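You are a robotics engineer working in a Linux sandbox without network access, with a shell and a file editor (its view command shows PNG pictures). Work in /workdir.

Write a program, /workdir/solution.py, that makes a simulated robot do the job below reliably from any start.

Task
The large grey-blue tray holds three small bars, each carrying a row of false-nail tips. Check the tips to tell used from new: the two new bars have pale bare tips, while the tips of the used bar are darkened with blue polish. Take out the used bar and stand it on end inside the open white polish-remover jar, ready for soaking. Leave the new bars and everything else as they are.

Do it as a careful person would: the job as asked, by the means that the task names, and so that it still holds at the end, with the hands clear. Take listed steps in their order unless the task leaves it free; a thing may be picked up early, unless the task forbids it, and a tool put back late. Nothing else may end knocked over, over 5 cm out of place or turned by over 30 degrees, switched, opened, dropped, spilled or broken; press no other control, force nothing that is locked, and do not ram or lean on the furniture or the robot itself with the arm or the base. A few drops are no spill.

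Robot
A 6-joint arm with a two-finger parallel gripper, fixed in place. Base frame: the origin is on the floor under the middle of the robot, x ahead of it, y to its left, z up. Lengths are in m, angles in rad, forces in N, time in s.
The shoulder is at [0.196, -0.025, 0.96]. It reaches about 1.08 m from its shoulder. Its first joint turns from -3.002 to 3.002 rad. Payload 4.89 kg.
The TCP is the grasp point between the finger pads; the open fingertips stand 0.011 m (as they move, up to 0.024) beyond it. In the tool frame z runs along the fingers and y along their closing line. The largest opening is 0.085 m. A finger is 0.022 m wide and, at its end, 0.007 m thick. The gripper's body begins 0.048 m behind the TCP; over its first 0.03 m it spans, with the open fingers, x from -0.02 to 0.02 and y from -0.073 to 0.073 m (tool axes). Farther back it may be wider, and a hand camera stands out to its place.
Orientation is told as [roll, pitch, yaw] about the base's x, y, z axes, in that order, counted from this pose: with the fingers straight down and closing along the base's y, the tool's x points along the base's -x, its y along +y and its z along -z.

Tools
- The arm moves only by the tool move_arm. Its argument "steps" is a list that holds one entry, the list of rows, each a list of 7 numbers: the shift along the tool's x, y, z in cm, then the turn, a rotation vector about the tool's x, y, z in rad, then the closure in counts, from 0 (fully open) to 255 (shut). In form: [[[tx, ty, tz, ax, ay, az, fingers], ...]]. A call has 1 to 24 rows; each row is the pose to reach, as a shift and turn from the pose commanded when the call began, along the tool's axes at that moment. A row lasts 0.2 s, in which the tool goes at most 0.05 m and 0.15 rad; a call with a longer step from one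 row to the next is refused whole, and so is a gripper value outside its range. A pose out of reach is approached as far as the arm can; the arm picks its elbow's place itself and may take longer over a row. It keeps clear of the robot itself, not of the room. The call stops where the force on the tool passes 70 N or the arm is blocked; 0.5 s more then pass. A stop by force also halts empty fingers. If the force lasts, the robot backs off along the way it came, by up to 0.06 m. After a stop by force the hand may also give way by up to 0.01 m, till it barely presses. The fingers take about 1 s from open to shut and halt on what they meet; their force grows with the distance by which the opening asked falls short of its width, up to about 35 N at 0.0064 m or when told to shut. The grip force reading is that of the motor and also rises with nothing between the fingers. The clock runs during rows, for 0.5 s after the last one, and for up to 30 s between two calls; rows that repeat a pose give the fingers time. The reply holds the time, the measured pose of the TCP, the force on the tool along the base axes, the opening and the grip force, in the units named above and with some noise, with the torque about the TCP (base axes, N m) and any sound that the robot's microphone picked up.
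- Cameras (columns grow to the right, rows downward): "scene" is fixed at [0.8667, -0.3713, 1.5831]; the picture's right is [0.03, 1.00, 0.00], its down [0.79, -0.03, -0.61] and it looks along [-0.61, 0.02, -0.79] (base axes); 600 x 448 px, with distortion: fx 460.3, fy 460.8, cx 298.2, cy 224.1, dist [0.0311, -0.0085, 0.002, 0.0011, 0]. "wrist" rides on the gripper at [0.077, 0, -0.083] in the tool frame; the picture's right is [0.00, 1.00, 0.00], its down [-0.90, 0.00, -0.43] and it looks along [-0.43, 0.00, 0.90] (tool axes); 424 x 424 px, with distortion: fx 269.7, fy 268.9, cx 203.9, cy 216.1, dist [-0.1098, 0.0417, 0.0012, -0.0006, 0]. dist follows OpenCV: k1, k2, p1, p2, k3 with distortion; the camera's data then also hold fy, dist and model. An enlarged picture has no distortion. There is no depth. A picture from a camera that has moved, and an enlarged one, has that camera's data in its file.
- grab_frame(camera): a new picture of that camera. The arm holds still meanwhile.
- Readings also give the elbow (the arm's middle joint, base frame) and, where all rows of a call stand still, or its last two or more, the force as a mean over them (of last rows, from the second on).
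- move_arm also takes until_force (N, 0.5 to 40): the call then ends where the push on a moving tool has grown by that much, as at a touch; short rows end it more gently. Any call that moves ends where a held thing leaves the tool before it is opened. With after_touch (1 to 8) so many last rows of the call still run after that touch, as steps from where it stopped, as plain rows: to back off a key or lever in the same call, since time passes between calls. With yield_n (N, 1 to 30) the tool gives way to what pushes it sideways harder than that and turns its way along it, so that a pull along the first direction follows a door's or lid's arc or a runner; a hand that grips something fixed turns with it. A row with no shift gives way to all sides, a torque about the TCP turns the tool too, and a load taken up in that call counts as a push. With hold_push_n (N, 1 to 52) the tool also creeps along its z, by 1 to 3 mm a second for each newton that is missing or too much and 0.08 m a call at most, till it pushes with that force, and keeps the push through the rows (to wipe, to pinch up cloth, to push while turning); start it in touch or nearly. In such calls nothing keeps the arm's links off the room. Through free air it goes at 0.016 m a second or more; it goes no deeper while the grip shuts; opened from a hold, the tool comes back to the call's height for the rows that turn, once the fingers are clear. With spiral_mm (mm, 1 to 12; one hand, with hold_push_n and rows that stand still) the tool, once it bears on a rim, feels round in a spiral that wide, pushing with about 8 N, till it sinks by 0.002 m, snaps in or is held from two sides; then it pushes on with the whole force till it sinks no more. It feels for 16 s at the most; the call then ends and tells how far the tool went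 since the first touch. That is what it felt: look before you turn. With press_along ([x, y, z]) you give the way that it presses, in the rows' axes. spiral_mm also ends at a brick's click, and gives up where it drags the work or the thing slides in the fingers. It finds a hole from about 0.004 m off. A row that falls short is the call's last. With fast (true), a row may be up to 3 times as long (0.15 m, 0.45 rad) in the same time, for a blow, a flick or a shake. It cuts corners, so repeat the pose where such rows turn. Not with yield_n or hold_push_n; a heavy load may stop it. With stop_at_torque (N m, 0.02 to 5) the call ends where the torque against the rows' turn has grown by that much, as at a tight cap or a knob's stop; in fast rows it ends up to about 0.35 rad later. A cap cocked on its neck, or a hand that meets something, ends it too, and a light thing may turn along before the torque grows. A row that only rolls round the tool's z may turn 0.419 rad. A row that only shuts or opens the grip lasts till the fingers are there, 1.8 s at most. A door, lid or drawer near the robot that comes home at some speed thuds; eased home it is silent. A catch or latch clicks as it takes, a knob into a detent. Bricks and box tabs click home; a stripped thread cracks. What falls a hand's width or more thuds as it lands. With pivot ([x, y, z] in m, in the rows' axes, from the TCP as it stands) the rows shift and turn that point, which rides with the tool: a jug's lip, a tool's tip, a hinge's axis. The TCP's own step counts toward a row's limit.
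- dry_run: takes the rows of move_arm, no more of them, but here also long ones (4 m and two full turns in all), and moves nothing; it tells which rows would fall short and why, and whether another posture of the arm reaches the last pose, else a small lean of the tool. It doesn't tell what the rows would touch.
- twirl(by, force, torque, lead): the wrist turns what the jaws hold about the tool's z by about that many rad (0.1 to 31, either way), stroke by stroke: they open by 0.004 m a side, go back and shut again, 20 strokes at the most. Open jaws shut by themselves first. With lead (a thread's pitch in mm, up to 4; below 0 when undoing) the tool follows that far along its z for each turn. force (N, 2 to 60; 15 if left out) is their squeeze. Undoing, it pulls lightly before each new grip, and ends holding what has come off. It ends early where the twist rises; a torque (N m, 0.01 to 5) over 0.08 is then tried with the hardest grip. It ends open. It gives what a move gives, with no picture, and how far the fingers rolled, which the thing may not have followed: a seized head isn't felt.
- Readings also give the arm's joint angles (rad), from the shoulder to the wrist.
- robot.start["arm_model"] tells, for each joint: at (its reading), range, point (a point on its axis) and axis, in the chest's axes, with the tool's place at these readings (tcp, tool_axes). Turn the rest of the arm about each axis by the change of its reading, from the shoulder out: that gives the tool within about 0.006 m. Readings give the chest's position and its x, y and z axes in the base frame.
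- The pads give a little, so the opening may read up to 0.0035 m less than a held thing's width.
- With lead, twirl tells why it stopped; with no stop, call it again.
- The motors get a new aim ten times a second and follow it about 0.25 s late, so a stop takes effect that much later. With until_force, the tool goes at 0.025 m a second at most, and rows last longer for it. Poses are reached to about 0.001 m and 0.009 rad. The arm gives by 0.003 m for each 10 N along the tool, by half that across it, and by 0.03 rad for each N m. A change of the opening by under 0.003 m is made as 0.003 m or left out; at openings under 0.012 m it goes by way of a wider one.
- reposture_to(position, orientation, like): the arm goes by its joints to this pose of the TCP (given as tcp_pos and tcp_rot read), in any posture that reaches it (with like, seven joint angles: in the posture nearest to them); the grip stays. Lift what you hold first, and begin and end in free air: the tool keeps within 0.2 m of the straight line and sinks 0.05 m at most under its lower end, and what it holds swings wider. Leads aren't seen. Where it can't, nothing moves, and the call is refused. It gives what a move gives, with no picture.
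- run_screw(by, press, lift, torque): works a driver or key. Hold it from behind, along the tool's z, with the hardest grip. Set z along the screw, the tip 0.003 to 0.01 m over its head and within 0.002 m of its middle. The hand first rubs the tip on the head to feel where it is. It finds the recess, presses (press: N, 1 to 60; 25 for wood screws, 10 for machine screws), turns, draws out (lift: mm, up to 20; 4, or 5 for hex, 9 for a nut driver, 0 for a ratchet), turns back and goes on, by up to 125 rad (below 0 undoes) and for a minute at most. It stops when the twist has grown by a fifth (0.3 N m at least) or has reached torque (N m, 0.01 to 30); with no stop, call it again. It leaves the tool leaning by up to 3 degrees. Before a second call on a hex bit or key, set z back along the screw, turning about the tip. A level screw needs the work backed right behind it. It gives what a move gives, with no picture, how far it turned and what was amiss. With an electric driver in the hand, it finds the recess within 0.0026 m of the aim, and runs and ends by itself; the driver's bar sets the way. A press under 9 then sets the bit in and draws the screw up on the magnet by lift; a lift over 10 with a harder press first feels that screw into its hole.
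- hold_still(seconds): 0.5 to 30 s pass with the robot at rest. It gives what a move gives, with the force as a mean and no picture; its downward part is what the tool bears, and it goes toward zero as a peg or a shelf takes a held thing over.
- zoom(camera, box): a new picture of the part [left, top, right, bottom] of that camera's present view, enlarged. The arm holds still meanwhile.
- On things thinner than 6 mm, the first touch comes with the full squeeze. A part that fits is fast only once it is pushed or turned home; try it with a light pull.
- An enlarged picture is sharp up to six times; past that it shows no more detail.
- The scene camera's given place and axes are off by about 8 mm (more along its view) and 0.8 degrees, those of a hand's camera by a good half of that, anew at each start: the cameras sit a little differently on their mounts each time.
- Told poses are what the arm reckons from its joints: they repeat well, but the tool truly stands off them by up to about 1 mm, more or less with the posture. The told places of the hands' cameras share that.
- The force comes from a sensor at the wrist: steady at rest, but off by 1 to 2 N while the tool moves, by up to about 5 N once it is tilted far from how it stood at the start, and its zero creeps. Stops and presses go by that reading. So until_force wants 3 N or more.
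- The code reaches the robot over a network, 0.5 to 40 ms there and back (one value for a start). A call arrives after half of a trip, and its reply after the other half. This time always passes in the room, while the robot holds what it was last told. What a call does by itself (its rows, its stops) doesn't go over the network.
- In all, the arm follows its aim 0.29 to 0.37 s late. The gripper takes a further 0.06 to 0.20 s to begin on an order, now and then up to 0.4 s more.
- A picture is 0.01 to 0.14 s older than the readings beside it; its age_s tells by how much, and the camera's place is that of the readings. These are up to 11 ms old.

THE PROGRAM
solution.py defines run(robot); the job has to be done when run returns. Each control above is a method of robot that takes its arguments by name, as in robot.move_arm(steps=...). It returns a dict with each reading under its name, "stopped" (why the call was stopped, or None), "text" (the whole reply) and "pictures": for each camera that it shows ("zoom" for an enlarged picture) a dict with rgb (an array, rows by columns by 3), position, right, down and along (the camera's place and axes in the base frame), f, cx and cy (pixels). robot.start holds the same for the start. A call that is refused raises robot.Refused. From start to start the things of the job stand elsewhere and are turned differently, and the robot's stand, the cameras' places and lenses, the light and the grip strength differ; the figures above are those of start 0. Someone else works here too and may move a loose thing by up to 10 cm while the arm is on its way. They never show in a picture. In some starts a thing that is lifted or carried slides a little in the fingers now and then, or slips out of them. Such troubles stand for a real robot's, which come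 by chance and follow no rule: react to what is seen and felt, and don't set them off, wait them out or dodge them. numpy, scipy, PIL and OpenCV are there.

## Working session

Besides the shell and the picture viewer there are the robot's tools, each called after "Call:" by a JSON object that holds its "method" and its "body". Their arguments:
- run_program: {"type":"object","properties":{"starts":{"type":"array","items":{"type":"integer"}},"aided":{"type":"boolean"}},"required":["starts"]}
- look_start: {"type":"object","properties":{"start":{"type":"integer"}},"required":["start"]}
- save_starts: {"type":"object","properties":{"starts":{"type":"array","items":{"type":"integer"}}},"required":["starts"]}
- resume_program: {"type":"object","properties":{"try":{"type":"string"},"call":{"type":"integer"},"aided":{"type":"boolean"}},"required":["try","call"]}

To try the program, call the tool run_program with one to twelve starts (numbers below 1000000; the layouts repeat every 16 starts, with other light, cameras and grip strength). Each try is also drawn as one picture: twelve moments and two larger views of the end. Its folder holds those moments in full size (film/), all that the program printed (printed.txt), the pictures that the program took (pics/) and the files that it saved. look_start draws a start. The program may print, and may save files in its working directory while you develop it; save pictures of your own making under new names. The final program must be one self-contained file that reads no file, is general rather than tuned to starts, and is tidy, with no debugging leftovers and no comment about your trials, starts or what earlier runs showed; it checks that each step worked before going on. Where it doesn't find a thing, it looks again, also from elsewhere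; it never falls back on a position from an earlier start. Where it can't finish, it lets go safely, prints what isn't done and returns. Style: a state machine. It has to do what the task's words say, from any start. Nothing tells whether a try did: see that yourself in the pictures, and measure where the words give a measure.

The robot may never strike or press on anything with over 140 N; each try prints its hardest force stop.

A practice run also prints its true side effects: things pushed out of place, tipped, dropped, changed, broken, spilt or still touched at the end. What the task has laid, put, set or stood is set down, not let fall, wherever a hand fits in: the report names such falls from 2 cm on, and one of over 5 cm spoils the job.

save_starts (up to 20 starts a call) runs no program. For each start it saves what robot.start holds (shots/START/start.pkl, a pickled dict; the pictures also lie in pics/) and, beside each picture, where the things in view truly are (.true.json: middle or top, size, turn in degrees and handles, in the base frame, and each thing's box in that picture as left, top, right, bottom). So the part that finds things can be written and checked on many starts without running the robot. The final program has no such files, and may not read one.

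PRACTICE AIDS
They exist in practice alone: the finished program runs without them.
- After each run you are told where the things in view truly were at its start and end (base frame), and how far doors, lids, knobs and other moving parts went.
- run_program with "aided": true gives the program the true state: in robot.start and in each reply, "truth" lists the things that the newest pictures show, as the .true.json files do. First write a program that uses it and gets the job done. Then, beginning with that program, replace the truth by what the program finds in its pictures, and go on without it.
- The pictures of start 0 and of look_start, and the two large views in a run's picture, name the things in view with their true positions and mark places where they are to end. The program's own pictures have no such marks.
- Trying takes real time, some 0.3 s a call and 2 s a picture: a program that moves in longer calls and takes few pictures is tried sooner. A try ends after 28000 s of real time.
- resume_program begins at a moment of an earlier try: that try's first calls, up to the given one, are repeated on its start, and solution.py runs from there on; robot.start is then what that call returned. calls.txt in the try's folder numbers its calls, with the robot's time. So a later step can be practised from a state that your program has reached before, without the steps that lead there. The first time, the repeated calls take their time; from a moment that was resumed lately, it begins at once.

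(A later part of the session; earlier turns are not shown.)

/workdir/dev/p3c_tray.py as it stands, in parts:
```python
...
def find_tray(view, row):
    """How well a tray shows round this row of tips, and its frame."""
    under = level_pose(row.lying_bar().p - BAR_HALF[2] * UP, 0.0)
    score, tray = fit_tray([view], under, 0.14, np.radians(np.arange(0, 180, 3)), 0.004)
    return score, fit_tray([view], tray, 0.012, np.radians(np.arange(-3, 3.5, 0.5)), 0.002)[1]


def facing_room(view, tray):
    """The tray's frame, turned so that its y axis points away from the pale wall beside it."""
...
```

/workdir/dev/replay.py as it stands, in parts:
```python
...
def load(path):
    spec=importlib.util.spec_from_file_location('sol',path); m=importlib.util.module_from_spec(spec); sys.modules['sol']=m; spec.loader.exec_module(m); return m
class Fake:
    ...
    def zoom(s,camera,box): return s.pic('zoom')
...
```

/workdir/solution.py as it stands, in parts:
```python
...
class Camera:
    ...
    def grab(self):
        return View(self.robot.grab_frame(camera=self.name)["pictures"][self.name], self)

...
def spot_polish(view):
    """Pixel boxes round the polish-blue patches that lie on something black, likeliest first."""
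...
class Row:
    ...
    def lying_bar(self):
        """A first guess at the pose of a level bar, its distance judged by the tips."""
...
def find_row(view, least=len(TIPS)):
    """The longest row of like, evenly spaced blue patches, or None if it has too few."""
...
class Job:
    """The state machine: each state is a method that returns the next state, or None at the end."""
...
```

Call:
{"method": "run_program", "body": {"starts": [1008,2000,2001,2002,2003,2004,2005,2006,2007], "aided": false}}

```text
start 1008: the program ran to its end; ended at 140 s after 96 calls; force stops 0; side effects: none; picture: runs/026_start1008/film.png
truly, at the start (base frame, m): used tip bar middle [0.608, -0.453, 0.855], turned 45.0 degrees; remover jar top [0.602, -0.376, 0.85], turned 135.0 degrees; powder case middle [0.58, -0.3, 0.871], turned -45.0 degrees
truly, at the end (base frame, m): used tip bar middle [0.603, -0.375, 0.896], turned -33.0 degrees; remover jar top [0.603, -0.376, 0.85], turned 135.0 degrees; nail remover jar middle [0.603, -0.376, 0.886], turned 135.0 degrees; powder case middle [0.58, -0.3, 0.871], turned -45.0 degrees; lipstick cap middle [0.486, -0.387, 0.898], turned -45.0 degrees; plastic tray middle [0.613, -0.441, 0.862], turned -45.0 degrees; lipstick middle [0.486, -0.387, 0.879], turned -45.0 degrees; bare tip bar middle [0.721, -0.467, 0.855], turned -45.0 degrees; bare tip bar middle [0.643, -0.544, 0.855], turned -45.0 degrees; face mask box middle [0.909, -0.371, 0.824], turned -51.0 degrees; lid middle [0.665, -0.707, 0.852], turned -45.0 degrees
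truly, parts that move: keepsake box lid turns from 0 (shut) to 125 (open) degrees: -0 at the start, -0 to -0 on the way, -0 at the end
Setback: the used bar has been moved.
Done: the used bar stands on end in the jar.

start 2000: the program ran to its end; ended at 97 s after 68 calls; force stops 0; side effects: none; picture: runs/026_start2000/film.png
truly, at the start (base frame, m): used tip bar middle [0.608, -0.453, 0.855], turned 45.0 degrees; remover jar top [0.602, -0.376, 0.85], turned 135.0 degrees; lipstick cap middle [0.486, -0.387, 0.898], turned -45.0 degrees; lipstick middle [0.486, -0.387, 0.879], turned -45.0 degrees; powder case middle [0.58, -0.3, 0.871], turned -45.0 degrees; nail remover jar middle [0.602, -0.376, 0.886], turned 135.0 degrees; plastic tray middle [0.613, -0.441, 0.862], turned -45.0 degrees; bare tip bar middle [0.643, -0.544, 0.855], turned -45.0 degrees; comic book middle [0.472, -0.436, 0.662], turned 135.0 degrees; bare tip bar middle [0.721, -0.467, 0.855], turned -45.0 degrees
truly, at the end (base frame, m): used tip bar middle [0.602, -0.373, 0.896], turned -28.0 degrees; remover jar top [0.602, -0.376, 0.85], turned 135.0 degrees; nail remover jar middle [0.602, -0.376, 0.886], turned 135.0 degrees; powder case middle [0.58, -0.3, 0.871], turned -45.0 degrees; lipstick cap middle [0.486, -0.387, 0.898], turned -45.0 degrees; plastic tray middle [0.613, -0.441, 0.862], turned -45.0 degrees; lipstick middle [0.486, -0.387, 0.879], turned -45.0 degrees; bare tip bar middle [0.721, -0.467, 0.855], turned -45.0 degrees; bare tip bar middle [0.643, -0.544, 0.855], turned -45.0 degrees; lid middle [0.665, -0.707, 0.852], turned -45.0 degrees; comic book middle [0.472, -0.436, 0.662], turned 135.0 degrees; comic book middle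 [0.499, -0.467, 0.662], turned 135.0 degrees; comic book middle [0.514, -0.48, 0.662], turned 135.0 degrees; comic book middle [0.481, -0.455, 0.662], turned 135.0 degrees; comic book middle [0.525, -0.499, 0.662], turned 135.0 degrees; comic book middle [0.544, -0.509, 0.662], turned 135.0 degrees
Done: the used bar stands on end in the jar.

start 2001: the program ran to its end; ended at 128 s after 86 calls; force stops 0; side effects: none; picture: runs/026_start2001/film.png
truly, at the start (base frame, m): used tip bar middle [0.502, -0.417, 0.855], turned 45.0 degrees; remover jar top [0.421, -0.397, 0.85], turned -55.0 degrees; lipstick cap middle [0.381, -0.352, 0.898], turned -45.0 degrees; lipstick middle [0.381, -0.352, 0.879], turned -45.0 degrees; nail remover jar middle [0.421, -0.397, 0.886], turned -55.0 degrees; powder case middle [0.474, -0.264, 0.871], turned -45.0 degrees; plastic tray middle [0.507, -0.405, 0.862], turned -45.0 degrees; bare tip bar middle [0.538, -0.509, 0.855], turned -45.0 degrees; bare tip bar middle [0.615, -0.431, 0.855], turned -45.0 degrees
truly, at the end (base frame, m): used tip bar middle [0.422, -0.393, 0.896], turned 112.0 degrees; remover jar top [0.421, -0.397, 0.85], turned -55.0 degrees; lipstick cap middle [0.381, -0.352, 0.898], turned -45.0 degrees; nail remover jar middle [0.421, -0.397, 0.886], turned -55.0 degrees; lipstick middle [0.381, -0.352, 0.879], turned -45.0 degrees; powder case middle [0.474, -0.264, 0.871], turned -45.0 degrees; plastic tray middle [0.507, -0.405, 0.862], turned -45.0 degrees; bare tip bar middle [0.538, -0.509, 0.855], turned -45.0 degrees; bare tip bar middle [0.615, -0.431, 0.855], turned -45.0 degrees; lid middle [0.559, -0.672, 0.852], turned -45.0 degrees; comic book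 middle [0.366, -0.4, 0.662], turned 135.0 degrees; comic book middle [0.376, -0.42, 0.662], turned 135.0 degrees; comic book middle [0.393, -0.431, 0.662], turned 135.0 degrees; comic book middle [0.409, -0.445, 0.662], turned 135.0 degrees; comic book middle [0.419, -0.464, 0.662], turned 135.0 degrees; comic book middle [0.438, -0.473, 0.662], turned 135.0 degrees
Setback: the step 'stand_up' failed (stopped in row 5: the held thing left the tool; the commanded pose is now the measured one).
Done: the used bar stands on end in the jar.

start 2002: the program ran to its end; ended at 69 s after 52 calls; force stops 0; side effects: none; picture: runs/026_start2002/film.png
truly, at the start (base frame, m): used tip bar middle [0.538, -0.382, 0.855], turned 45.0 degrees; remover jar top [0.48, -0.341, 0.85], turned 59.0 degrees; powder case middle [0.509, -0.229, 0.871], turned -45.0 degrees; lipstick cap middle [0.416, -0.317, 0.898], turned -45.0 degrees; nail remover jar middle [0.48, -0.341, 0.886], turned 59.0 degrees; lipstick middle [0.416, -0.317, 0.879], turned -45.0 degrees; plastic tray middle [0.542, -0.37, 0.862], turned -45.0 degrees; bare tip bar middle [0.651, -0.396, 0.855], turned -45.0 degrees; bare tip bar middle [0.573, -0.474, 0.855], turned -45.0 degrees; face mask box middle [0.838, -0.3, 0.824], turned -51.0 degrees; plastic mug middle [0.827, -0.391, 0.848], turned 125.0 degrees
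truly, at the end (base frame, m): used tip bar middle [0.481, -0.338, 0.896], turned -116.0 degrees; remover jar top [0.48, -0.341, 0.85], turned 59.0 degrees; lipstick cap middle [0.416, -0.317, 0.898], turned -45.0 degrees; nail remover jar middle [0.48, -0.341, 0.886], turned 59.0 degrees; powder case middle [0.509, -0.229, 0.871], turned -45.0 degrees; lipstick middle [0.416, -0.317, 0.879], turned -45.0 degrees; plastic tray middle [0.542, -0.37, 0.862], turned -45.0 degrees; bare tip bar middle [0.651, -0.396, 0.855], turned -45.0 degrees; bare tip bar middle [0.573, -0.474, 0.855], turned -45.0 degrees; lid middle [0.594, -0.636, 0.852], turned -45.0 degrees; plastic mug middle [0.827, -0.391, 0.848], turned 125.0 degrees; face mask box middle [0.838, -0.3, 0.824], turned -51.0 degrees
Done: the used bar stands on end in the jar.

start 2003: the program ran to its end; ended at 76 s after 53 calls; force stops 0; side effects: none; picture: runs/026_start2003/film.png
truly, at the start (base frame, m): used tip bar middle [0.502, -0.417, 0.855], turned 45.0 degrees; lipstick cap middle [0.38, -0.352, 0.898], turned -45.0 degrees; nail remover jar middle [0.429, -0.404, 0.886], turned -146.0 degrees; lipstick middle [0.38, -0.352, 0.879], turned -45.0 degrees; powder case middle [0.474, -0.264, 0.871], turned -45.0 degrees; plastic tray middle [0.507, -0.405, 0.862], turned -45.0 degrees; bare tip bar middle [0.537, -0.509, 0.855], turned -45.0 degrees; bare tip bar middle [0.615, -0.431, 0.855], turned -45.0 degrees; lid middle [0.559, -0.672, 0.852], turned -45.0 degrees
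truly, at the end (base frame, m): used tip bar middle [0.432, -0.4, 0.896], turned 37.0 degrees; remover jar top [0.429, -0.404, 0.85], turned -146.0 degrees; lipstick cap middle [0.38, -0.352, 0.898], turned -45.0 degrees; nail remover jar middle [0.429, -0.404, 0.886], turned -146.0 degrees; lipstick middle [0.38, -0.352, 0.879], turned -45.0 degrees; powder case middle [0.474, -0.264, 0.871], turned -45.0 degrees; plastic tray middle [0.507, -0.405, 0.862], turned -45.0 degrees; bare tip bar middle [0.537, -0.509, 0.855], turned -45.0 degrees; bare tip bar middle [0.615, -0.431, 0.855], turned -45.0 degrees; lid middle [0.559, -0.672, 0.852], turned -45.0 degrees
Done: the used bar stands on end in the jar.

start 2004: the program ran to its end; ended at 78 s after 54 calls; force stops 0; side effects: none; picture: runs/026_start2004/film.png
truly, at the start (base frame, m): used tip bar middle [0.573, -0.488, 0.855], turned 45.0 degrees; remover jar top [0.494, -0.471, 0.85], turned -171.0 degrees; lipstick cap middle [0.451, -0.423, 0.898], turned -45.0 degrees; lipstick middle [0.451, -0.423, 0.879], turned -45.0 degrees
truly, at the end (base frame, m): used tip bar middle [0.496, -0.469, 0.896], turned 13.0 degrees; remover jar top [0.494, -0.471, 0.85], turned -171.0 degrees; lipstick cap middle [0.451, -0.423, 0.898], turned -45.0 degrees; nail remover jar middle [0.494, -0.471, 0.886], turned -171.0 degrees; lipstick middle [0.451, -0.423, 0.879], turned -45.0 degrees; powder case middle [0.545, -0.335, 0.871], turned -45.0 degrees; plastic tray middle [0.578, -0.476, 0.862], turned -45.0 degrees; bare tip bar middle [0.608, -0.58, 0.855], turned -45.0 degrees; lid middle [0.63, -0.742, 0.852], turned -45.0 degrees
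Done: the used bar stands on end in the jar.

start 2005: the program ran to its end; ended at 71 s after 52 calls; force stops 0; side effects: none; picture: runs/026_start2005/film.png
truly, at the start (base frame, m): used tip bar middle [0.573, -0.488, 0.855], turned 45.0 degrees; remover jar top [0.493, -0.387, 0.85], turned -128.0 degrees; powder case middle [0.545, -0.335, 0.871], turned -45.0 degrees
truly, at the end (base frame, m): used tip bar middle [0.495, -0.386, 0.896], turned 45.0 degrees; remover jar top [0.493, -0.387, 0.85], turned -128.0 degrees; lipstick cap middle [0.451, -0.423, 0.898], turned -45.0 degrees; nail remover jar middle [0.493, -0.387, 0.886], turned -128.0 degrees; powder case middle [0.545, -0.335, 0.871], turned -45.0 degrees; lipstick middle [0.451, -0.423, 0.879], turned -45.0 degrees; plastic tray middle [0.578, -0.476, 0.862], turned -45.0 degrees; bare tip bar middle [0.686, -0.502, 0.855], turned -45.0 degrees; bare tip bar middle [0.608, -0.58, 0.855], turned -45.0 degrees; comic book middle [0.437, -0.471, 0.662], turned 135.0 degrees; comic book middle [0.446, -0.491, 0.662], turned 135.0 degrees; comic book middle [0.464, -0.502, 0.662], turned 135.0 degrees; comic book middle [0.479, -0.516, 0.662], turned 135.0 degrees; comic book middle [0.49, -0.534, 0.662], turned 135.0 degrees; comic book middle [0.509, -0.544, 0.662], turned 135.0 degrees
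Done: the used bar stands on end in the jar.

start 2006: the program ran to its end; ended at 71 s after 52 calls; force stops 0; side effects: none; picture: runs/026_start2006/film.png
truly, at the start (base frame, m): used tip bar middle [0.608, -0.453, 0.855], turned 45.0 degrees; remover jar top [0.559, -0.374, 0.85], turned 135.0 degrees; powder case middle [0.58, -0.3, 0.871], turned -45.0 degrees
truly, at the end (base frame, m): used tip bar middle [0.559, -0.372, 0.896], turned -32.0 degrees; remover jar top [0.559, -0.374, 0.85], turned 135.0 degrees; nail remover jar middle [0.559, -0.374, 0.886], turned 135.0 degrees; lipstick cap middle [0.486, -0.387, 0.898], turned -45.0 degrees; powder case middle [0.58, -0.3, 0.871], turned -45.0 degrees; lipstick middle [0.486, -0.387, 0.879], turned -45.0 degrees; plastic tray middle [0.613, -0.441, 0.862], turned -45.0 degrees; bare tip bar middle [0.721, -0.467, 0.855], turned -45.0 degrees; bare tip bar middle [0.643, -0.544, 0.855], turned -45.0 degrees; face mask box middle [0.909, -0.371, 0.824], turned -51.0 degrees; plastic mug middle [0.898, -0.462, 0.848], turned 125.0 degrees; comic book middle [0.472, -0.436, 0.662], turned 135.0 degrees; comic book middle [0.499, -0.467, 0.662], turned 135.0 degrees; comic book middle [0.481, -0.455, 0.662], turned 135.0 degrees; comic book middle [0.514, -0.48, 0.662], turned 135.0 degrees; comic book middle [0.525, -0.499, 0.662], turned 135.0 degrees
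Done: the used bar stands on end in the jar.

start 2007: the program ran to its end; ended at 181 s after 128 calls; force stops 0; side effects: none; picture: runs/026_start2007/film.png
truly, at the start (base frame, m): used tip bar middle [0.538, -0.523, 0.855], turned 45.0 degrees; remover jar top [0.56, -0.414, 0.85], turned -56.0 degrees; lipstick cap middle [0.416, -0.458, 0.898], turned -45.0 degrees; lipstick middle [0.416, -0.458, 0.879], turned -45.0 degrees; powder case middle [0.509, -0.37, 0.871], turned -45.0 degrees; nail remover jar middle [0.56, -0.414, 0.886], turned -56.0 degrees; plastic tray middle [0.543, -0.511, 0.862], turned -45.0 degrees; bare tip bar middle [0.651, -0.537, 0.855], turned -45.0 degrees; bare tip bar middle [0.573, -0.615, 0.855], turned -45.0 degrees
truly, at the end (base frame, m): used tip bar middle [0.562, -0.41, 0.896], turned 99.0 degrees; remover jar top [0.56, -0.414, 0.85], turned -56.0 degrees; nail remover jar middle [0.56, -0.414, 0.886], turned -56.0 degrees; powder case middle [0.509, -0.37, 0.871], turned -45.0 degrees; lipstick cap middle [0.416, -0.458, 0.898], turned -45.0 degrees; plastic tray middle [0.543, -0.511, 0.862], turned -45.0 degrees; lipstick middle [0.416, -0.458, 0.879], turned -45.0 degrees; bare tip bar middle [0.651, -0.537, 0.855], turned -45.0 degrees; bare tip bar middle [0.573, -0.615, 0.855], turned -45.0 degrees
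Setback: the used bar has been moved.
Setback: the step 'stand_up' failed (stopped in row 5: the held thing left the tool; the commanded pose is now the measured one).
Done: the used bar stands on end in the jar.
```

Call:
{"method": "run_program", "body": {"starts": [2008,2009,2010,2011,2012,2013,2014,2015,2016,2017,2018,2019], "aided": false}}

```text
start 2008: the program ran to its end; ended at 204 s after 131 calls; force stops 0; side effects: none; picture: runs/027_start2008/film.png
truly, at the start (base frame, m): used tip bar middle [0.502, -0.417, 0.855], turned 45.0 degrees; remover jar top [0.419, -0.4, 0.85], turned 69.0 degrees; lipstick cap middle [0.381, -0.352, 0.898], turned -45.0 degrees; powder case middle [0.474, -0.264, 0.871], turned -45.0 degrees; lipstick middle [0.381, -0.352, 0.879], turned -45.0 degrees; nail remover jar middle [0.419, -0.4, 0.886], turned 69.0 degrees; plastic tray middle [0.507, -0.405, 0.862], turned -45.0 degrees; bare tip bar middle [0.615, -0.431, 0.855], turned -45.0 degrees; bare tip bar middle [0.538, -0.509, 0.855], turned -45.0 degrees; comic book middle [0.366, -0.4, 0.662], turned 135.0 degrees
truly, at the end (base frame, m): used tip bar middle [0.419, -0.396, 0.896], turned -112.0 degrees; remover jar top [0.419, -0.4, 0.85], turned 69.0 degrees; lipstick cap middle [0.381, -0.352, 0.898], turned -45.0 degrees; nail remover jar middle [0.419, -0.4, 0.886], turned 69.0 degrees; lipstick middle [0.381, -0.352, 0.879], turned -45.0 degrees; powder case middle [0.474, -0.264, 0.871], turned -45.0 degrees; plastic tray middle [0.507, -0.405, 0.862], turned -45.0 degrees; bare tip bar middle [0.538, -0.509, 0.855], turned -45.0 degrees; bare tip bar middle [0.615, -0.431, 0.855], turned -45.0 degrees; comic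 book middle [0.366, -0.4, 0.662], turned 135.0 degrees; comic book middle [0.393, -0.431, 0.662], turned 135.0 degrees; lid middle [0.559, -0.672, 0.852], turned -45.0 degrees; comic book middle [0.409, -0.445, 0.662], turned 135.0 degrees; comic book middle [0.438, -0.473, 0.662], turned 135.0 degrees; comic book middle [0.45, -0.49, 0.662], turned 135.0 degrees
Setback: the step 'stand_up' failed (stopped in row 5: the held thing left the tool; the commanded pose is now the measured one).
Setback: the used bar has been moved.
Done: the used bar stands on end in the jar.

start 2009: the program ran to its end; ended at 149 s after 101 calls; force stops 0; side effects: none; picture: runs/027_start2009/film.png
truly, at the start (base frame, m): used tip bar middle [0.537, -0.453, 0.855], turned 45.0 degrees; remover jar top [0.556, -0.345, 0.85], turned -144.0 degrees; lipstick cap middle [0.416, -0.387, 0.898], turned -45.0 degrees; lipstick middle [0.416, -0.387, 0.879], turned -45.0 degrees; powder case middle [0.509, -0.3, 0.871], turned -45.0 degrees; nail remover jar middle [0.556, -0.345, 0.886], turned -144.0 degrees; plastic tray middle [0.542, -0.441, 0.862], turned -45.0 degrees; bare tip bar middle [0.573, -0.544, 0.855], turned -45.0 degrees; bare tip bar middle [0.651, -0.467, 0.855], turned -45.0 degrees; lid middle [0.594, -0.707, 0.852], turned -45.0 degrees
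truly, at the end (base frame, m): used tip bar middle [0.557, -0.342, 0.896], turned 40.0 degrees; remover jar top [0.556, -0.345, 0.85], turned -144.0 degrees; nail remover jar middle [0.556, -0.345, 0.886], turned -144.0 degrees; powder case middle [0.509, -0.3, 0.871], turned -45.0 degrees; lipstick cap middle [0.416, -0.387, 0.898], turned -45.0 degrees; plastic tray middle [0.542, -0.441, 0.862], turned -45.0 degrees; lipstick middle [0.416, -0.387, 0.879], turned -45.0 degrees; bare tip bar middle [0.651, -0.467, 0.855], turned -45.0 degrees; bare tip bar middle [0.573, -0.544, 0.855], turned -45.0 degrees; face mask box middle [0.838, -0.371, 0.824], turned -51.0 degrees; plastic mug middle [0.827, -0.462, 0.848], turned 125.0 degrees
Setback: the step 'stand_up' failed (stopped in row 5: the held thing left the tool; the commanded pose is now the measured one).
Done: the used bar stands on end in the jar.

start 2010: the program ran to its end; ended at 113 s after 82 calls; force stops 0; side effects: none; picture: runs/027_start2010/film.png
truly, at the start (base frame, m): used tip bar middle [0.573, -0.417, 0.855], turned 45.0 degrees; remover jar top [0.516, -0.376, 0.85], turned 117.0 degrees; powder case middle [0.545, -0.264, 0.871], turned -45.0 degrees; lipstick cap middle [0.451, -0.352, 0.898], turned -45.0 degrees; lipstick middle [0.451, -0.352, 0.879], turned -45.0 degrees; nail remover jar middle [0.516, -0.376, 0.886], turned 117.0 degrees
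truly, at the end (base frame, m): used tip bar middle [0.516, -0.375, 0.896], turned -56.0 degrees; remover jar top [0.516, -0.376, 0.85], turned 117.0 degrees; lipstick cap middle [0.451, -0.352, 0.898], turned -45.0 degrees; nail remover jar middle [0.516, -0.376, 0.886], turned 117.0 degrees; powder case middle [0.545, -0.264, 0.871], turned -45.0 degrees; lipstick middle [0.451, -0.352, 0.879], turned -45.0 degrees; plastic tray middle [0.578, -0.405, 0.862], turned -45.0 degrees; bare tip bar middle [0.686, -0.431, 0.855], turned -45.0 degrees; bare tip bar middle [0.608, -0.509, 0.855], turned -45.0 degrees; lid middle [0.63, -0.672, 0.852], turned -45.0 degrees; comic book middle [0.464, -0.431, 0.662], turned 135.0 degrees; comic book middle [0.437, -0.4, 0.662], turned 135.0 degrees; comic book middle [0.479, -0.445, 0.662], turned 135.0 degrees; comic book middle [0.446, -0.42, 0.662], turned 135.0 degrees; comic book middle [0.49, -0.464, 0.662], turned 135.0 degrees; comic book middle [0.509, -0.473, 0.662], turned 135.0 degrees
Setback: the used bar has been moved.
Done: the used bar stands on end in the jar.

start 2011: the program ran to its end; ended at 85 s after 55 calls; force stops 0; side effects: none; picture: runs/027_start2011/film.png
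truly, at the start (base frame, m): used tip bar middle [0.573, -0.488, 0.855], turned 45.0 degrees; remover jar top [0.484, -0.48, 0.85], turned -175.0 degrees; lipstick cap middle [0.451, -0.423, 0.898], turned -45.0 degrees; lipstick middle [0.451, -0.423, 0.879], turned -45.0 degrees; nail remover jar middle [0.484, -0.48, 0.886], turned -175.0 degrees; powder case middle [0.544, -0.335, 0.871], turned -45.0 degrees; plastic tray middle [0.578, -0.476, 0.862], turned -45.0 degrees
truly, at the end (base frame, m): used tip bar middle [0.486, -0.477, 0.896], turned 15.0 degrees; remover jar top [0.484, -0.48, 0.85], turned -175.0 degrees; lipstick cap middle [0.451, -0.423, 0.898], turned -45.0 degrees; nail remover jar middle [0.484, -0.48, 0.886], turned -175.0 degrees; powder case middle [0.544, -0.335, 0.871], turned -45.0 degrees; plastic tray middle [0.578, -0.476, 0.862], turned -45.0 degrees; bare tip bar middle [0.608, -0.58, 0.855], turned -45.0 degrees; bare tip bar middle [0.686, -0.502, 0.855], turned -45.0 degrees; lid middle [0.629, -0.742, 0.852], turned -45.0 degrees
Done: the used bar stands on end in the jar.

start 2012: the program ran to its end; ended at 69 s after 52 calls; force stops 0; side effects: none; picture: runs/027_start2012/film.png
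truly, at the start (base frame, m): used tip bar middle [0.502, -0.417, 0.855], turned 45.0 degrees; remover jar top [0.426, -0.409, 0.85], turned 45.0 degrees; powder case middle [0.474, -0.264, 0.871], turned -45.0 degrees; lipstick cap middle [0.38, -0.352, 0.898], turned -45.0 degrees
truly, at the end (base frame, m): used tip bar middle [0.427, -0.407, 0.896], turned -133.0 degrees; remover jar top [0.426, -0.409, 0.85], turned 45.0 degrees; lipstick cap middle [0.38, -0.352, 0.898], turned -45.0 degrees; nail remover jar middle [0.426, -0.409, 0.886], turned 45.0 degrees; lipstick middle [0.38, -0.352, 0.879], turned -45.0 degrees; powder case middle [0.474, -0.264, 0.871], turned -45.0 degrees; plastic tray middle [0.507, -0.405, 0.862], turned -45.0 degrees; bare tip bar middle [0.537, -0.509, 0.855], turned -45.0 degrees; bare tip bar middle [0.615, -0.431, 0.855], turned -45.0 degrees; lid middle [0.559, -0.672, 0.852], turned -45.0 degrees
Done: the used bar stands on end in the jar.

start 2013: the program ran to its end; ended at 147 s after 101 calls; force stops 0; side effects: none; picture: runs/027_start2013/film.png
truly, at the start (base frame, m): used tip bar middle [0.573, -0.488, 0.855], turned 45.0 degrees; remover jar top [0.552, -0.413, 0.85], turned 135.0 degrees; lipstick cap middle [0.451, -0.423, 0.898], turned -45.0 degrees; lipstick middle [0.451, -0.423, 0.879], turned -45.0 degrees
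truly, at the end (base frame, m): used tip bar middle [0.553, -0.411, 0.896], turned -28.0 degrees; remover jar top [0.552, -0.413, 0.85], turned 135.0 degrees; nail remover jar middle [0.552, -0.413, 0.886], turned 135.0 degrees; powder case middle [0.544, -0.335, 0.871], turned -45.0 degrees; lipstick cap middle [0.451, -0.423, 0.898], turned -45.0 degrees; lipstick middle [0.451, -0.423, 0.879], turned -45.0 degrees; plastic tray middle [0.578, -0.476, 0.862], turned -45.0 degrees; bare tip bar middle [0.686, -0.502, 0.855], turned -45.0 degrees; bare tip bar middle [0.608, -0.58, 0.855], turned -45.0 degrees; lid middle [0.629, -0.742, 0.852], turned -45.0 degrees
Setback: the step 'stand_up' failed (stopped in row 6: the held thing left the tool; the commanded pose is now the measured one).
Done: the used bar stands on end in the jar.

start 2014: the program ran to its end; ended at 112 s after 70 calls; force stops 0; side effects: none; picture: runs/027_start2014/film.png
truly, at the start (base frame, m): used tip bar middle [0.502, -0.417, 0.855], turned 45.0 degrees; remover jar top [0.511, -0.326, 0.85], turned -36.0 degrees; powder case middle [0.474, -0.264, 0.871], turned -45.0 degrees; nail remover jar middle [0.511, -0.326, 0.886], turned -36.0 degrees
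truly, at the end (base frame, m): used tip bar middle [0.51, -0.321, 0.896], turned 123.0 degrees; remover jar top [0.511, -0.326, 0.85], turned -36.0 degrees; nail remover jar middle [0.511, -0.326, 0.886], turned -36.0 degrees; powder case middle [0.474, -0.264, 0.871], turned -45.0 degrees; lipstick cap middle [0.381, -0.352, 0.898], turned -45.0 degrees; plastic tray middle [0.507, -0.405, 0.862], turned -45.0 degrees; lipstick middle [0.381, -0.352, 0.879], turned -45.0 degrees; bare tip bar middle [0.615, -0.431, 0.855], turned -45.0 degrees; bare tip bar middle [0.538, -0.509, 0.855], turned -45.0 degrees; plastic mug middle [0.792, -0.426, 0.848], turned 125.0 degrees; lid middle [0.559, -0.672, 0.852], turned -45.0 degrees; comic book middle [0.366, -0.4, 0.662], turned 135.0 degrees; comic book middle [0.393, -0.431, 0.662], turned 135.0 degrees; comic book middle [0.409, -0.445, 0.662], turned 135.0 degrees; comic book middle [0.376, -0.42, 0.662], turned 135.0 degrees; comic book middle [0.438, -0.473, 0.662], turned 135.0 degrees
Done: the used bar stands on end in the jar.

start 2015: the program ran to its end; ended at 76 s after 54 calls; force stops 0; side effects: none; picture: runs/027_start2015/film.png
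truly, at the start (base frame, m): used tip bar middle [0.573, -0.488, 0.855], turned 45.0 degrees; lipstick cap middle [0.451, -0.423, 0.898], turned -45.0 degrees; lipstick middle [0.451, -0.423, 0.879], turned -45.0 degrees; nail remover jar middle [0.524, -0.445, 0.886], turned 123.0 degrees
truly, at the end (base frame, m): used tip bar middle [0.525, -0.441, 0.896], turned -37.0 degrees; remover jar top [0.524, -0.445, 0.85], turned 123.0 degrees; lipstick cap middle [0.451, -0.423, 0.898], turned -45.0 degrees; nail remover jar middle [0.524, -0.445, 0.886], turned 123.0 degrees; powder case middle [0.544, -0.335, 0.871], turned -45.0 degrees; lipstick middle [0.451, -0.423, 0.879], turned -45.0 degrees; plastic tray middle [0.578, -0.476, 0.862], turned -45.0 degrees; bare tip bar middle [0.686, -0.502, 0.855], turned -45.0 degrees; bare tip bar middle [0.608, -0.58, 0.855], turned -45.0 degrees; lid middle [0.629, -0.742, 0.852], turned -45.0 degrees
Done: the used bar stands on end in the jar.

start 2016: the program ran to its end; ended at 12 s after 14 calls; force stops 3, the hardest at 112 N; side effects: none; picture: runs/027_start2016/film.png
truly, at the start (base frame, m): used tip bar middle [0.608, -0.453, 0.855], turned 45.0 degrees; remover jar top [0.602, -0.376, 0.85], turned 135.0 degrees; lipstick cap middle [0.486, -0.387, 0.898], turned -45.0 degrees; lipstick middle [0.486, -0.387, 0.879], turned -45.0 degrees; powder case middle [0.58, -0.3, 0.871], turned -45.0 degrees; nail remover jar middle [0.602, -0.376, 0.886], turned 135.0 degrees
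truly, at the end (base frame, m): used tip bar middle [0.608, -0.453, 0.855], turned 45.0 degrees; remover jar top [0.602, -0.376, 0.85], turned 135.0 degrees; lipstick cap middle [0.486, -0.387, 0.898], turned -45.0 degrees; lipstick middle [0.486, -0.387, 0.879], turned -45.0 degrees; powder case middle [0.58, -0.3, 0.871], turned -45.0 degrees; nail remover jar middle [0.602, -0.376, 0.886], turned 135.0 degrees
Setback: the way to the tray is blocked.
Setback: the way to the tray is blocked.
Setback: the way to the tray is blocked.
Not done: the used bar is not standing in the jar, as the way to the tray is blocked.

start 2017: the program ran to its end; ended at 158 s after 99 calls; force stops 0; side effects: none; picture: runs/027_start2017/film.png
truly, at the start (base frame, m): used tip bar middle [0.502, -0.417, 0.855], turned 45.0 degrees; remover jar top [0.421, -0.397, 0.85], turned -55.0 degrees; lipstick cap middle [0.38, -0.352, 0.898], turned -45.0 degrees; lipstick middle [0.38, -0.352, 0.879], turned -45.0 degrees; nail remover jar middle [0.421, -0.397, 0.886], turned -55.0 degrees; powder case middle [0.474, -0.264, 0.871], turned -45.0 degrees; plastic tray middle [0.507, -0.405, 0.862], turned -45.0 degrees
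truly, at the end (base frame, m): used tip bar middle [0.421, -0.395, 0.896], turned 113.0 degrees; remover jar top [0.421, -0.397, 0.85], turned -55.0 degrees; lipstick cap middle [0.38, -0.352, 0.898], turned -45.0 degrees; nail remover jar middle [0.421, -0.397, 0.886], turned -55.0 degrees; lipstick middle [0.38, -0.352, 0.879], turned -45.0 degrees; powder case middle [0.474, -0.264, 0.871], turned -45.0 degrees; plastic tray middle [0.507, -0.405, 0.862], turned -45.0 degrees; bare tip bar middle [0.537, -0.509, 0.855], turned -45.0 degrees; bare tip bar middle [0.615, -0.431, 0.855], turned -45.0 degrees; lid middle [0.559, -0.672, 0.852], turned -45.0 degrees
truly, parts that move: keepsake box lid turns from 0 (shut) to 125 (open) degrees: -0 at the start, -0 to -0 on the way, -0 at the end
Setback: the used bar has been moved.
Done: the used bar stands on end in the jar.

start 2018: the program ran to its end; ended at 72 s after 53 calls; force stops 0; side effects: none; picture: runs/027_start2018/film.png
truly, at the start (base frame, m): used tip bar middle [0.538, -0.382, 0.855], turned 45.0 degrees; powder case middle [0.509, -0.229, 0.871], turned -45.0 degrees
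truly, at the end (base frame, m): used tip bar middle [0.481, -0.34, 0.896], turned -108.0 degrees; remover jar top [0.48, -0.341, 0.85], turned 59.0 degrees; lipstick cap middle [0.416, -0.317, 0.898], turned -45.0 degrees; nail remover jar middle [0.48, -0.341, 0.886], turned 59.0 degrees; powder case middle [0.509, -0.229, 0.871], turned -45.0 degrees; lipstick middle [0.416, -0.317, 0.879], turned -45.0 degrees; plastic tray middle [0.542, -0.37, 0.862], turned -45.0 degrees; bare tip bar middle [0.651, -0.396, 0.855], turned -45.0 degrees; bare tip bar middle [0.573, -0.474, 0.855], turned -45.0 degrees; lid middle [0.594, -0.636, 0.852], turned -45.0 degrees
truly, parts that move: keepsake box lid turns from 0 (shut) to 125 (open) degrees: -0 at the start, -0 to -0 on the way, -0 at the end
Done: the used bar stands on end in the jar.

start 2019: the program ran to its end; ended at 123 s after 85 calls; force stops 0; side effects: none; picture: runs/027_start2019/film.png
truly, at the start (base frame, m): used tip bar middle [0.502, -0.417, 0.855], turned 45.0 degrees; powder case middle [0.474, -0.264, 0.871], turned -45.0 degrees
truly, at the end (base frame, m): used tip bar middle [0.429, -0.404, 0.896], turned 77.0 degrees; nail remover jar middle [0.429, -0.404, 0.886], turned -147.0 degrees; plastic tray middle [0.507, -0.405, 0.862], turned -45.0 degrees; bare tip bar middle [0.537, -0.509, 0.855], turned -45.0 degrees; bare tip bar middle [0.615, -0.431, 0.855], turned -45.0 degrees; lipstick cap middle [0.38, -0.352, 0.898], turned -45.0 degrees; lipstick middle [0.38, -0.352, 0.879], turned -45.0 degrees; powder case middle [0.474, -0.264, 0.871], turned -45.0 degrees; plastic mug middle [0.792, -0.427, 0.848], turned 125.0 degrees; face mask box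 middle [0.803, -0.336, 0.824], turned -51.0 degrees
truly, parts that move: keepsake box lid turns from 0 (shut) to 125 (open) degrees: -0 at the start, -0 to -0 on the way, -0 at the end
Setback: the step 'stand_up' failed (stopped in row 6: the held thing left the tool; the commanded pose is now the measured one).
Setback: the step 'stand_up' failed (stopped in row 1: the held thing left the tool; the commanded pose is now the measured one).
Done: the used bar stands on end in the jar.
```

View /workdir/runs/027_start2016/film.png

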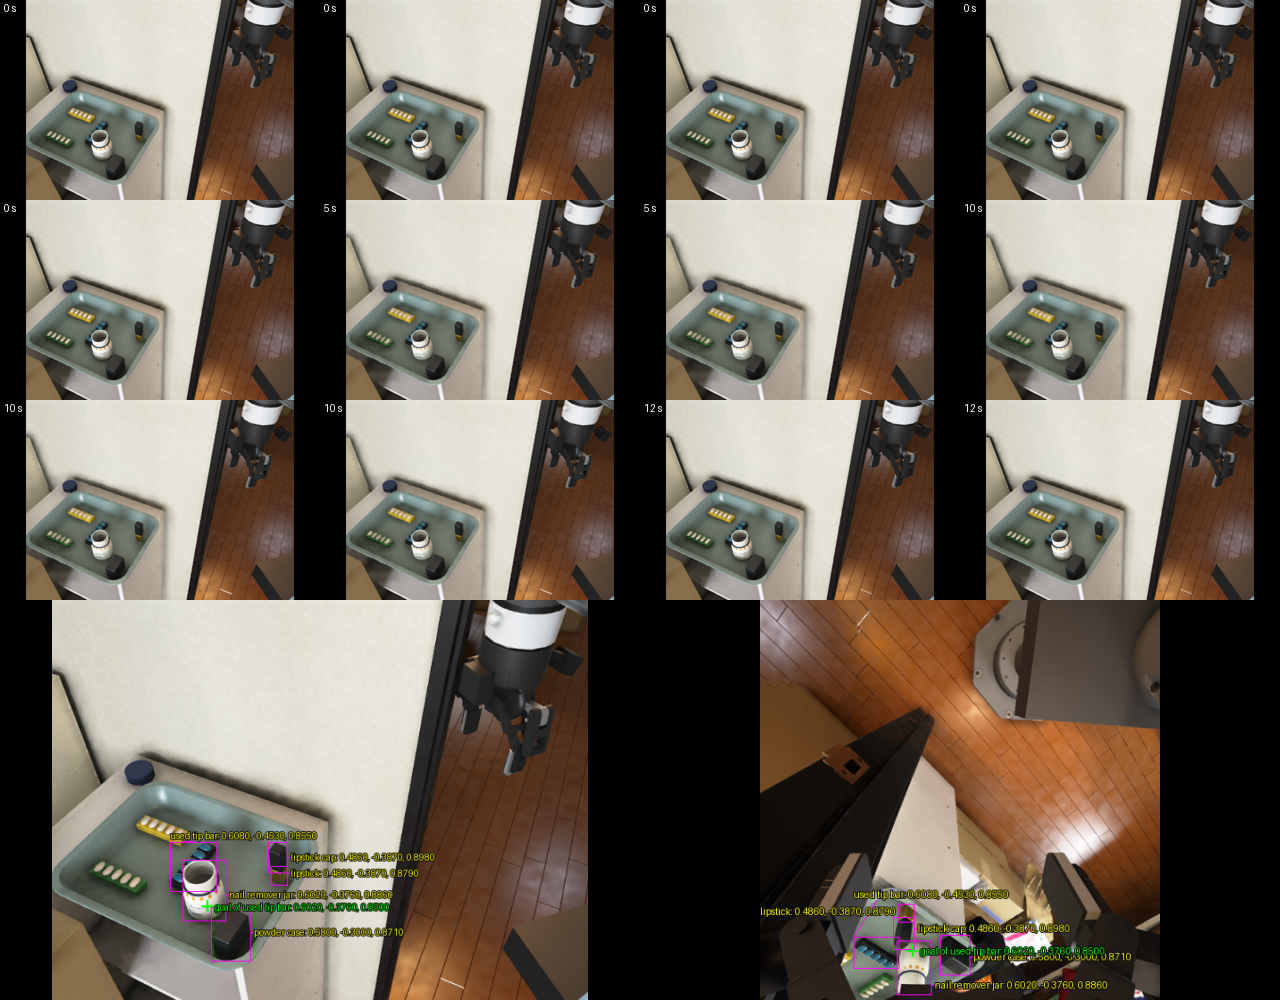

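Call:
{"method": "save_starts", "body": {"starts": [2016]}}

```text
shots/2016: start.pkl, pics/000_scene.true.json, pics/000_wrist.true.json
```

```bash
cd /workdir/runs/027_start2016 && cat calls.txt && ls pics && cat pics/001_scene.json; ls /workdir/shots | wc -l; ls /workdir/shots | sort -n | tr '\n' ' '
```

```text
1 0.0 s grab_frame
2 0.1 s zoom
3 0.4 s zoom
4 0.7 s grab_frame
5 0.7 s zoom
6 1.6 s dry_run
7 3.2 s move_arm
8 4.7 s move_arm
9 5.4 s dry_run
10 7.0 s move_arm
11 8.5 s move_arm
12 9.2 s dry_run
13 10.4 s move_arm
14 11.9 s move_arm
000_scene.json
000_scene.png
000_wrist.json
000_wrist.png
001_scene.json
001_scene.png
002_zoom.json
002_zoom.png
003_zoom.json
003_zoom.png
004_wrist.json
004_wrist.png
005_zoom.json
005_zoom.png
{"position": [0.6037, 0.1122, 1.5051], "right": [-0.9401, 0.341, 0.0], "down": [0.2353, 0.6488, -0.7236], "along": [-0.2467, -0.6803, -0.6902], "f": 591.1, "cx": 298.2, "cy": 224.1, "fy": 591.8, "dist": [0.0311, -0.0085, 0.002, 0.0011, 0], "model": "radial", "age_s": 0.045}101
0 1 2 3 4 5 6 7 8 9 10 11 12 13 14 15 100 101 102 103 104 105 106 107 108 109 110 111 112 113 114 115 116 117 118 119 120 121 122 123 124 125 126 127 128 129 130 131 132 133 134 135 136 137 138 139 140 141 142 143 144 145 146 147 148 149 150 151 152 153 154 155 156 157 158 159 160 161 162 163 164 165 166 167 168 169 170 171 172 173 174 175 176 177 178 179 1001 1008 1010 1014 2016 
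```

```bash
cd /workdir/dev && cat > t53.py <<'PY'
import replay, numpy as np, json
S=replay.load('/workdir/solution.py')
fake=replay.Fake('/workdir/runs/027_start2016',2016); job=S.Job(fake)
print('tcp',fake.p, 'truth tray 0.613 -0.441 floor .846, -45')
for camera in (job.scene, job.wrist):
    view=camera.grab()
    for box in S.spot_polish(view)[:6]:
        row=S.find_row(camera.zoom(view,box),least=1)
        if row is None: print(camera.name,box.ravel(),'no row'); continue
        score,tray=S.find_tray(view,row); tray=S.facing_room(view,tray)
        print(camera.name,np.round(box.ravel()),len(row.rays),'bar',np.round(row.lying_bar().p,3),'score %.3f'%score,np.round(tray.p,3),np.degrees(np.arctan2(tray.R[1,0],tray.R[0,0])))
PY
python3 t53.py; cd /workdir/runs/027_start2016/pics; python3 -c "
from PIL import Image
ims=[Image.open(f).convert('RGB') for f in ['001_scene.png','002_zoom.png','003_zoom.png','004_wrist.png','005_zoom.png']]
W=Image.new('RGB',(1400,900))
W.paste(ims[0],(0,0))
for im,p in zip(ims[1:3],[(600,0),(1000,0)]): im.thumbnail((400,448)); W.paste(im,p)
W.paste(ims[3],(0,450)); ims[4].thumbnail((500,440)); W.paste(ims[4],(440,450)); W.save('/tmp/m.png')"; cat /workdir/dev/p3c_tray.py | head -5; ls /workdir/dev/t4*.py; grep -l locate_tray /workdir/dev/t*.py
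```

```text
tcp [ 0.2127 -0.3244  1.0896] truth tray 0.613 -0.441 floor .846, -45
scene [123. 287. 161. 331.] 2 bar [ 0.601 -0.772  0.506] score 0.148 [ 0.693 -0.876  0.5  ] 45.00000000000001
scene [137. 259. 194. 310.] 2 bar [ 0.655 -1.039  0.165] score 0.099 [ 0.766 -0.993  0.159] -46.00000000000002
wrist [104. 346. 173. 402.] 5 bar [ 0.611 -0.446  0.852] score 0.095 [ 0.613 -0.435  0.846] 135.0
# ---------------------------------------------------------------- the tray

def tray_inset(x, y):
    """How far inside the tray's outline a point of the tray's frame lies."""
    return TRAY_CORNER - box_distance(np.abs(x) - TRAY_HALF[0] + TRAY_CORNER,
/workdir/dev/t4.py
/workdir/dev/t40.py
/workdir/dev/t41.py
/workdir/dev/t42.py
/workdir/dev/t43.py
/workdir/dev/t44.py
/workdir/dev/t45.py
/workdir/dev/t46.py
/workdir/dev/t47.py
/workdir/dev/t48.py
/workdir/dev/t49.py
```

View /tmp/m.png

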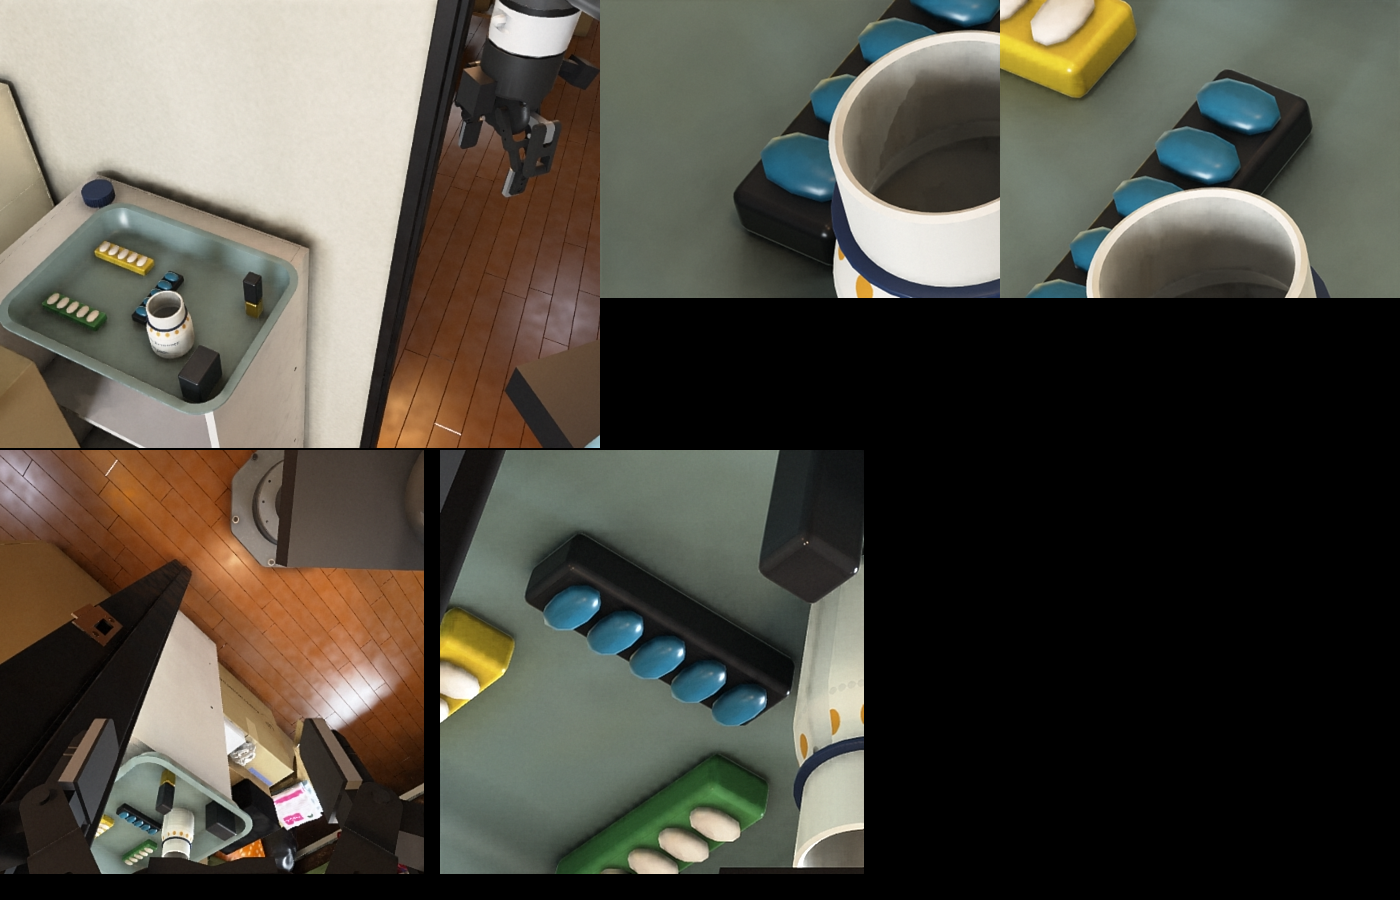

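Call:
{"method": "save_starts", "body": {"starts": [3000,3001,3002,3003,3004,3005,3006,3007,3008,3009,3010,3011,3012,3013,3014,3015,3016,3017,3018,3019]}}

```text
shots/3000: start.pkl, pics/000_scene.true.json, pics/000_wrist.true.json
shots/3001: start.pkl, pics/000_scene.true.json, pics/000_wrist.true.json
shots/3002: start.pkl, pics/000_scene.true.json, pics/000_wrist.true.json
shots/3003: start.pkl, pics/000_scene.true.json, pics/000_wrist.true.json
shots/3004: start.pkl, pics/000_scene.true.json, pics/000_wrist.true.json
shots/3005: start.pkl, pics/000_scene.true.json, pics/000_wrist.true.json
shots/3006: start.pkl, pics/000_scene.true.json, pics/000_wrist.true.json
shots/3007: start.pkl, pics/000_scene.true.json, pics/000_wrist.true.json
shots/3008: start.pkl, pics/000_scene.true.json, pics/000_wrist.true.json
shots/3009: start.pkl, pics/000_scene.true.json, pics/000_wrist.true.json
shots/3010: start.pkl, pics/000_scene.true.json, pics/000_wrist.true.json
shots/3011: start.pkl, pics/000_scene.true.json, pics/000_wrist.true.json
shots/3012: start.pkl, pics/000_scene.true.json, pics/000_wrist.true.json
shots/3013: start.pkl, pics/000_scene.true.json, pics/000_wrist.true.json
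shots/3014: start.pkl, pics/000_scene.true.json, pics/000_wrist.true.json
shots/3015: start.pkl, pics/000_scene.true.json, pics/000_wrist.true.json
shots/3016: start.pkl, pics/000_scene.true.json, pics/000_wrist.true.json
shots/3017: start.pkl, pics/000_scene.true.json, pics/000_wrist.true.json
shots/3018: start.pkl, pics/000_scene.true.json, pics/000_wrist.true.json
shots/3019: start.pkl, pics/000_scene.true.json, pics/000_wrist.true.json
```

Call:
{"method": "save_starts", "body": {"starts": [3020,3021,3022,3023,3024,3025,3026,3027,3028,3029,3030,3031,3032,3033,3034,3035,3036,3037,3038,3039]}}

```text
shots/3020: start.pkl, pics/000_scene.true.json, pics/000_wrist.true.json
shots/3021: start.pkl, pics/000_scene.true.json, pics/000_wrist.true.json
shots/3022: start.pkl, pics/000_scene.true.json, pics/000_wrist.true.json
shots/3023: start.pkl, pics/000_scene.true.json, pics/000_wrist.true.json
shots/3024: start.pkl, pics/000_scene.true.json, pics/000_wrist.true.json
shots/3025: start.pkl, pics/000_scene.true.json, pics/000_wrist.true.json
shots/3026: start.pkl, pics/000_scene.true.json, pics/000_wrist.true.json
shots/3027: start.pkl, pics/000_scene.true.json, pics/000_wrist.true.json
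shots/3028: start.pkl, pics/000_scene.true.json, pics/000_wrist.true.json
shots/3029: start.pkl, pics/000_scene.true.json, pics/000_wrist.true.json
shots/3030: start.pkl, pics/000_scene.true.json, pics/000_wrist.true.json
shots/3031: start.pkl, pics/000_scene.true.json, pics/000_wrist.true.json
shots/3032: start.pkl, pics/000_scene.true.json, pics/000_wrist.true.json
shots/3033: start.pkl, pics/000_scene.true.json, pics/000_wrist.true.json
shots/3034: start.pkl, pics/000_scene.true.json, pics/000_wrist.true.json
shots/3035: start.pkl, pics/000_scene.true.json, pics/000_wrist.true.json
shots/3036: start.pkl, pics/000_scene.true.json, pics/000_wrist.true.json
shots/3037: start.pkl, pics/000_scene.true.json, pics/000_wrist.true.json
shots/3038: start.pkl, pics/000_scene.true.json, pics/000_wrist.true.json
shots/3039: start.pkl, pics/000_scene.true.json, pics/000_wrist.true.json
```

Call:
{"method": "save_starts", "body": {"starts": [3040,3041,3042,3043,3044,3045,3046,3047,3048,3049,3050,3051,3052,3053,3054,3055,3056,3057,3058,3059]}}

```text
shots/3040: start.pkl, pics/000_scene.true.json, pics/000_wrist.true.json
shots/3041: start.pkl, pics/000_scene.true.json, pics/000_wrist.true.json
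shots/3042: start.pkl, pics/000_scene.true.json, pics/000_wrist.true.json
shots/3043: start.pkl, pics/000_scene.true.json, pics/000_wrist.true.json
shots/3044: start.pkl, pics/000_scene.true.json, pics/000_wrist.true.json
shots/3045: start.pkl, pics/000_scene.true.json, pics/000_wrist.true.json
shots/3046: start.pkl, pics/000_scene.true.json, pics/000_wrist.true.json
shots/3047: start.pkl, pics/000_scene.true.json, pics/000_wrist.true.json
shots/3048: start.pkl, pics/000_scene.true.json, pics/000_wrist.true.json
shots/3049: start.pkl, pics/000_scene.true.json, pics/000_wrist.true.json
shots/3050: start.pkl, pics/000_scene.true.json, pics/000_wrist.true.json
shots/3051: start.pkl, pics/000_scene.true.json, pics/000_wrist.true.json
shots/3052: start.pkl, pics/000_scene.true.json, pics/000_wrist.true.json
shots/3053: start.pkl, pics/000_scene.true.json, pics/000_wrist.true.json
shots/3054: start.pkl, pics/000_scene.true.json, pics/000_wrist.true.json
shots/3055: start.pkl, pics/000_scene.true.json, pics/000_wrist.true.json
shots/3056: start.pkl, pics/000_scene.true.json, pics/000_wrist.true.json
shots/3057: start.pkl, pics/000_scene.true.json, pics/000_wrist.true.json
shots/3058: start.pkl, pics/000_scene.true.json, pics/000_wrist.true.json
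shots/3059: start.pkl, pics/000_scene.true.json, pics/000_wrist.true.json
```

Call:
{"method": "save_starts", "body": {"starts": [3060,3061,3062,3063,3064,3065,3066,3067,3068,3069,3070,3071,3072,3073,3074,3075,3076,3077,3078,3079]}}

```text
shots/3060: start.pkl, pics/000_scene.true.json, pics/000_wrist.true.json
shots/3061: start.pkl, pics/000_scene.true.json, pics/000_wrist.true.json
shots/3062: start.pkl, pics/000_scene.true.json, pics/000_wrist.true.json
shots/3063: start.pkl, pics/000_scene.true.json, pics/000_wrist.true.json
shots/3064: start.pkl, pics/000_scene.true.json, pics/000_wrist.true.json
shots/3065: start.pkl, pics/000_scene.true.json, pics/000_wrist.true.json
shots/3066: start.pkl, pics/000_scene.true.json, pics/000_wrist.true.json
shots/3067: start.pkl, pics/000_scene.true.json, pics/000_wrist.true.json
shots/3068: start.pkl, pics/000_scene.true.json, pics/000_wrist.true.json
shots/3069: start.pkl, pics/000_scene.true.json, pics/000_wrist.true.json
shots/3070: start.pkl, pics/000_scene.true.json, pics/000_wrist.true.json
shots/3071: start.pkl, pics/000_scene.true.json, pics/000_wrist.true.json
shots/3072: start.pkl, pics/000_scene.true.json, pics/000_wrist.true.json
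shots/3073: start.pkl, pics/000_scene.true.json, pics/000_wrist.true.json
shots/3074: start.pkl, pics/000_scene.true.json, pics/000_wrist.true.json
shots/3075: start.pkl, pics/000_scene.true.json, pics/000_wrist.true.json
shots/3076: start.pkl, pics/000_scene.true.json, pics/000_wrist.true.json
shots/3077: start.pkl, pics/000_scene.true.json, pics/000_wrist.true.json
shots/3078: start.pkl, pics/000_scene.true.json, pics/000_wrist.true.json
shots/3079: start.pkl, pics/000_scene.true.json, pics/000_wrist.true.json
```

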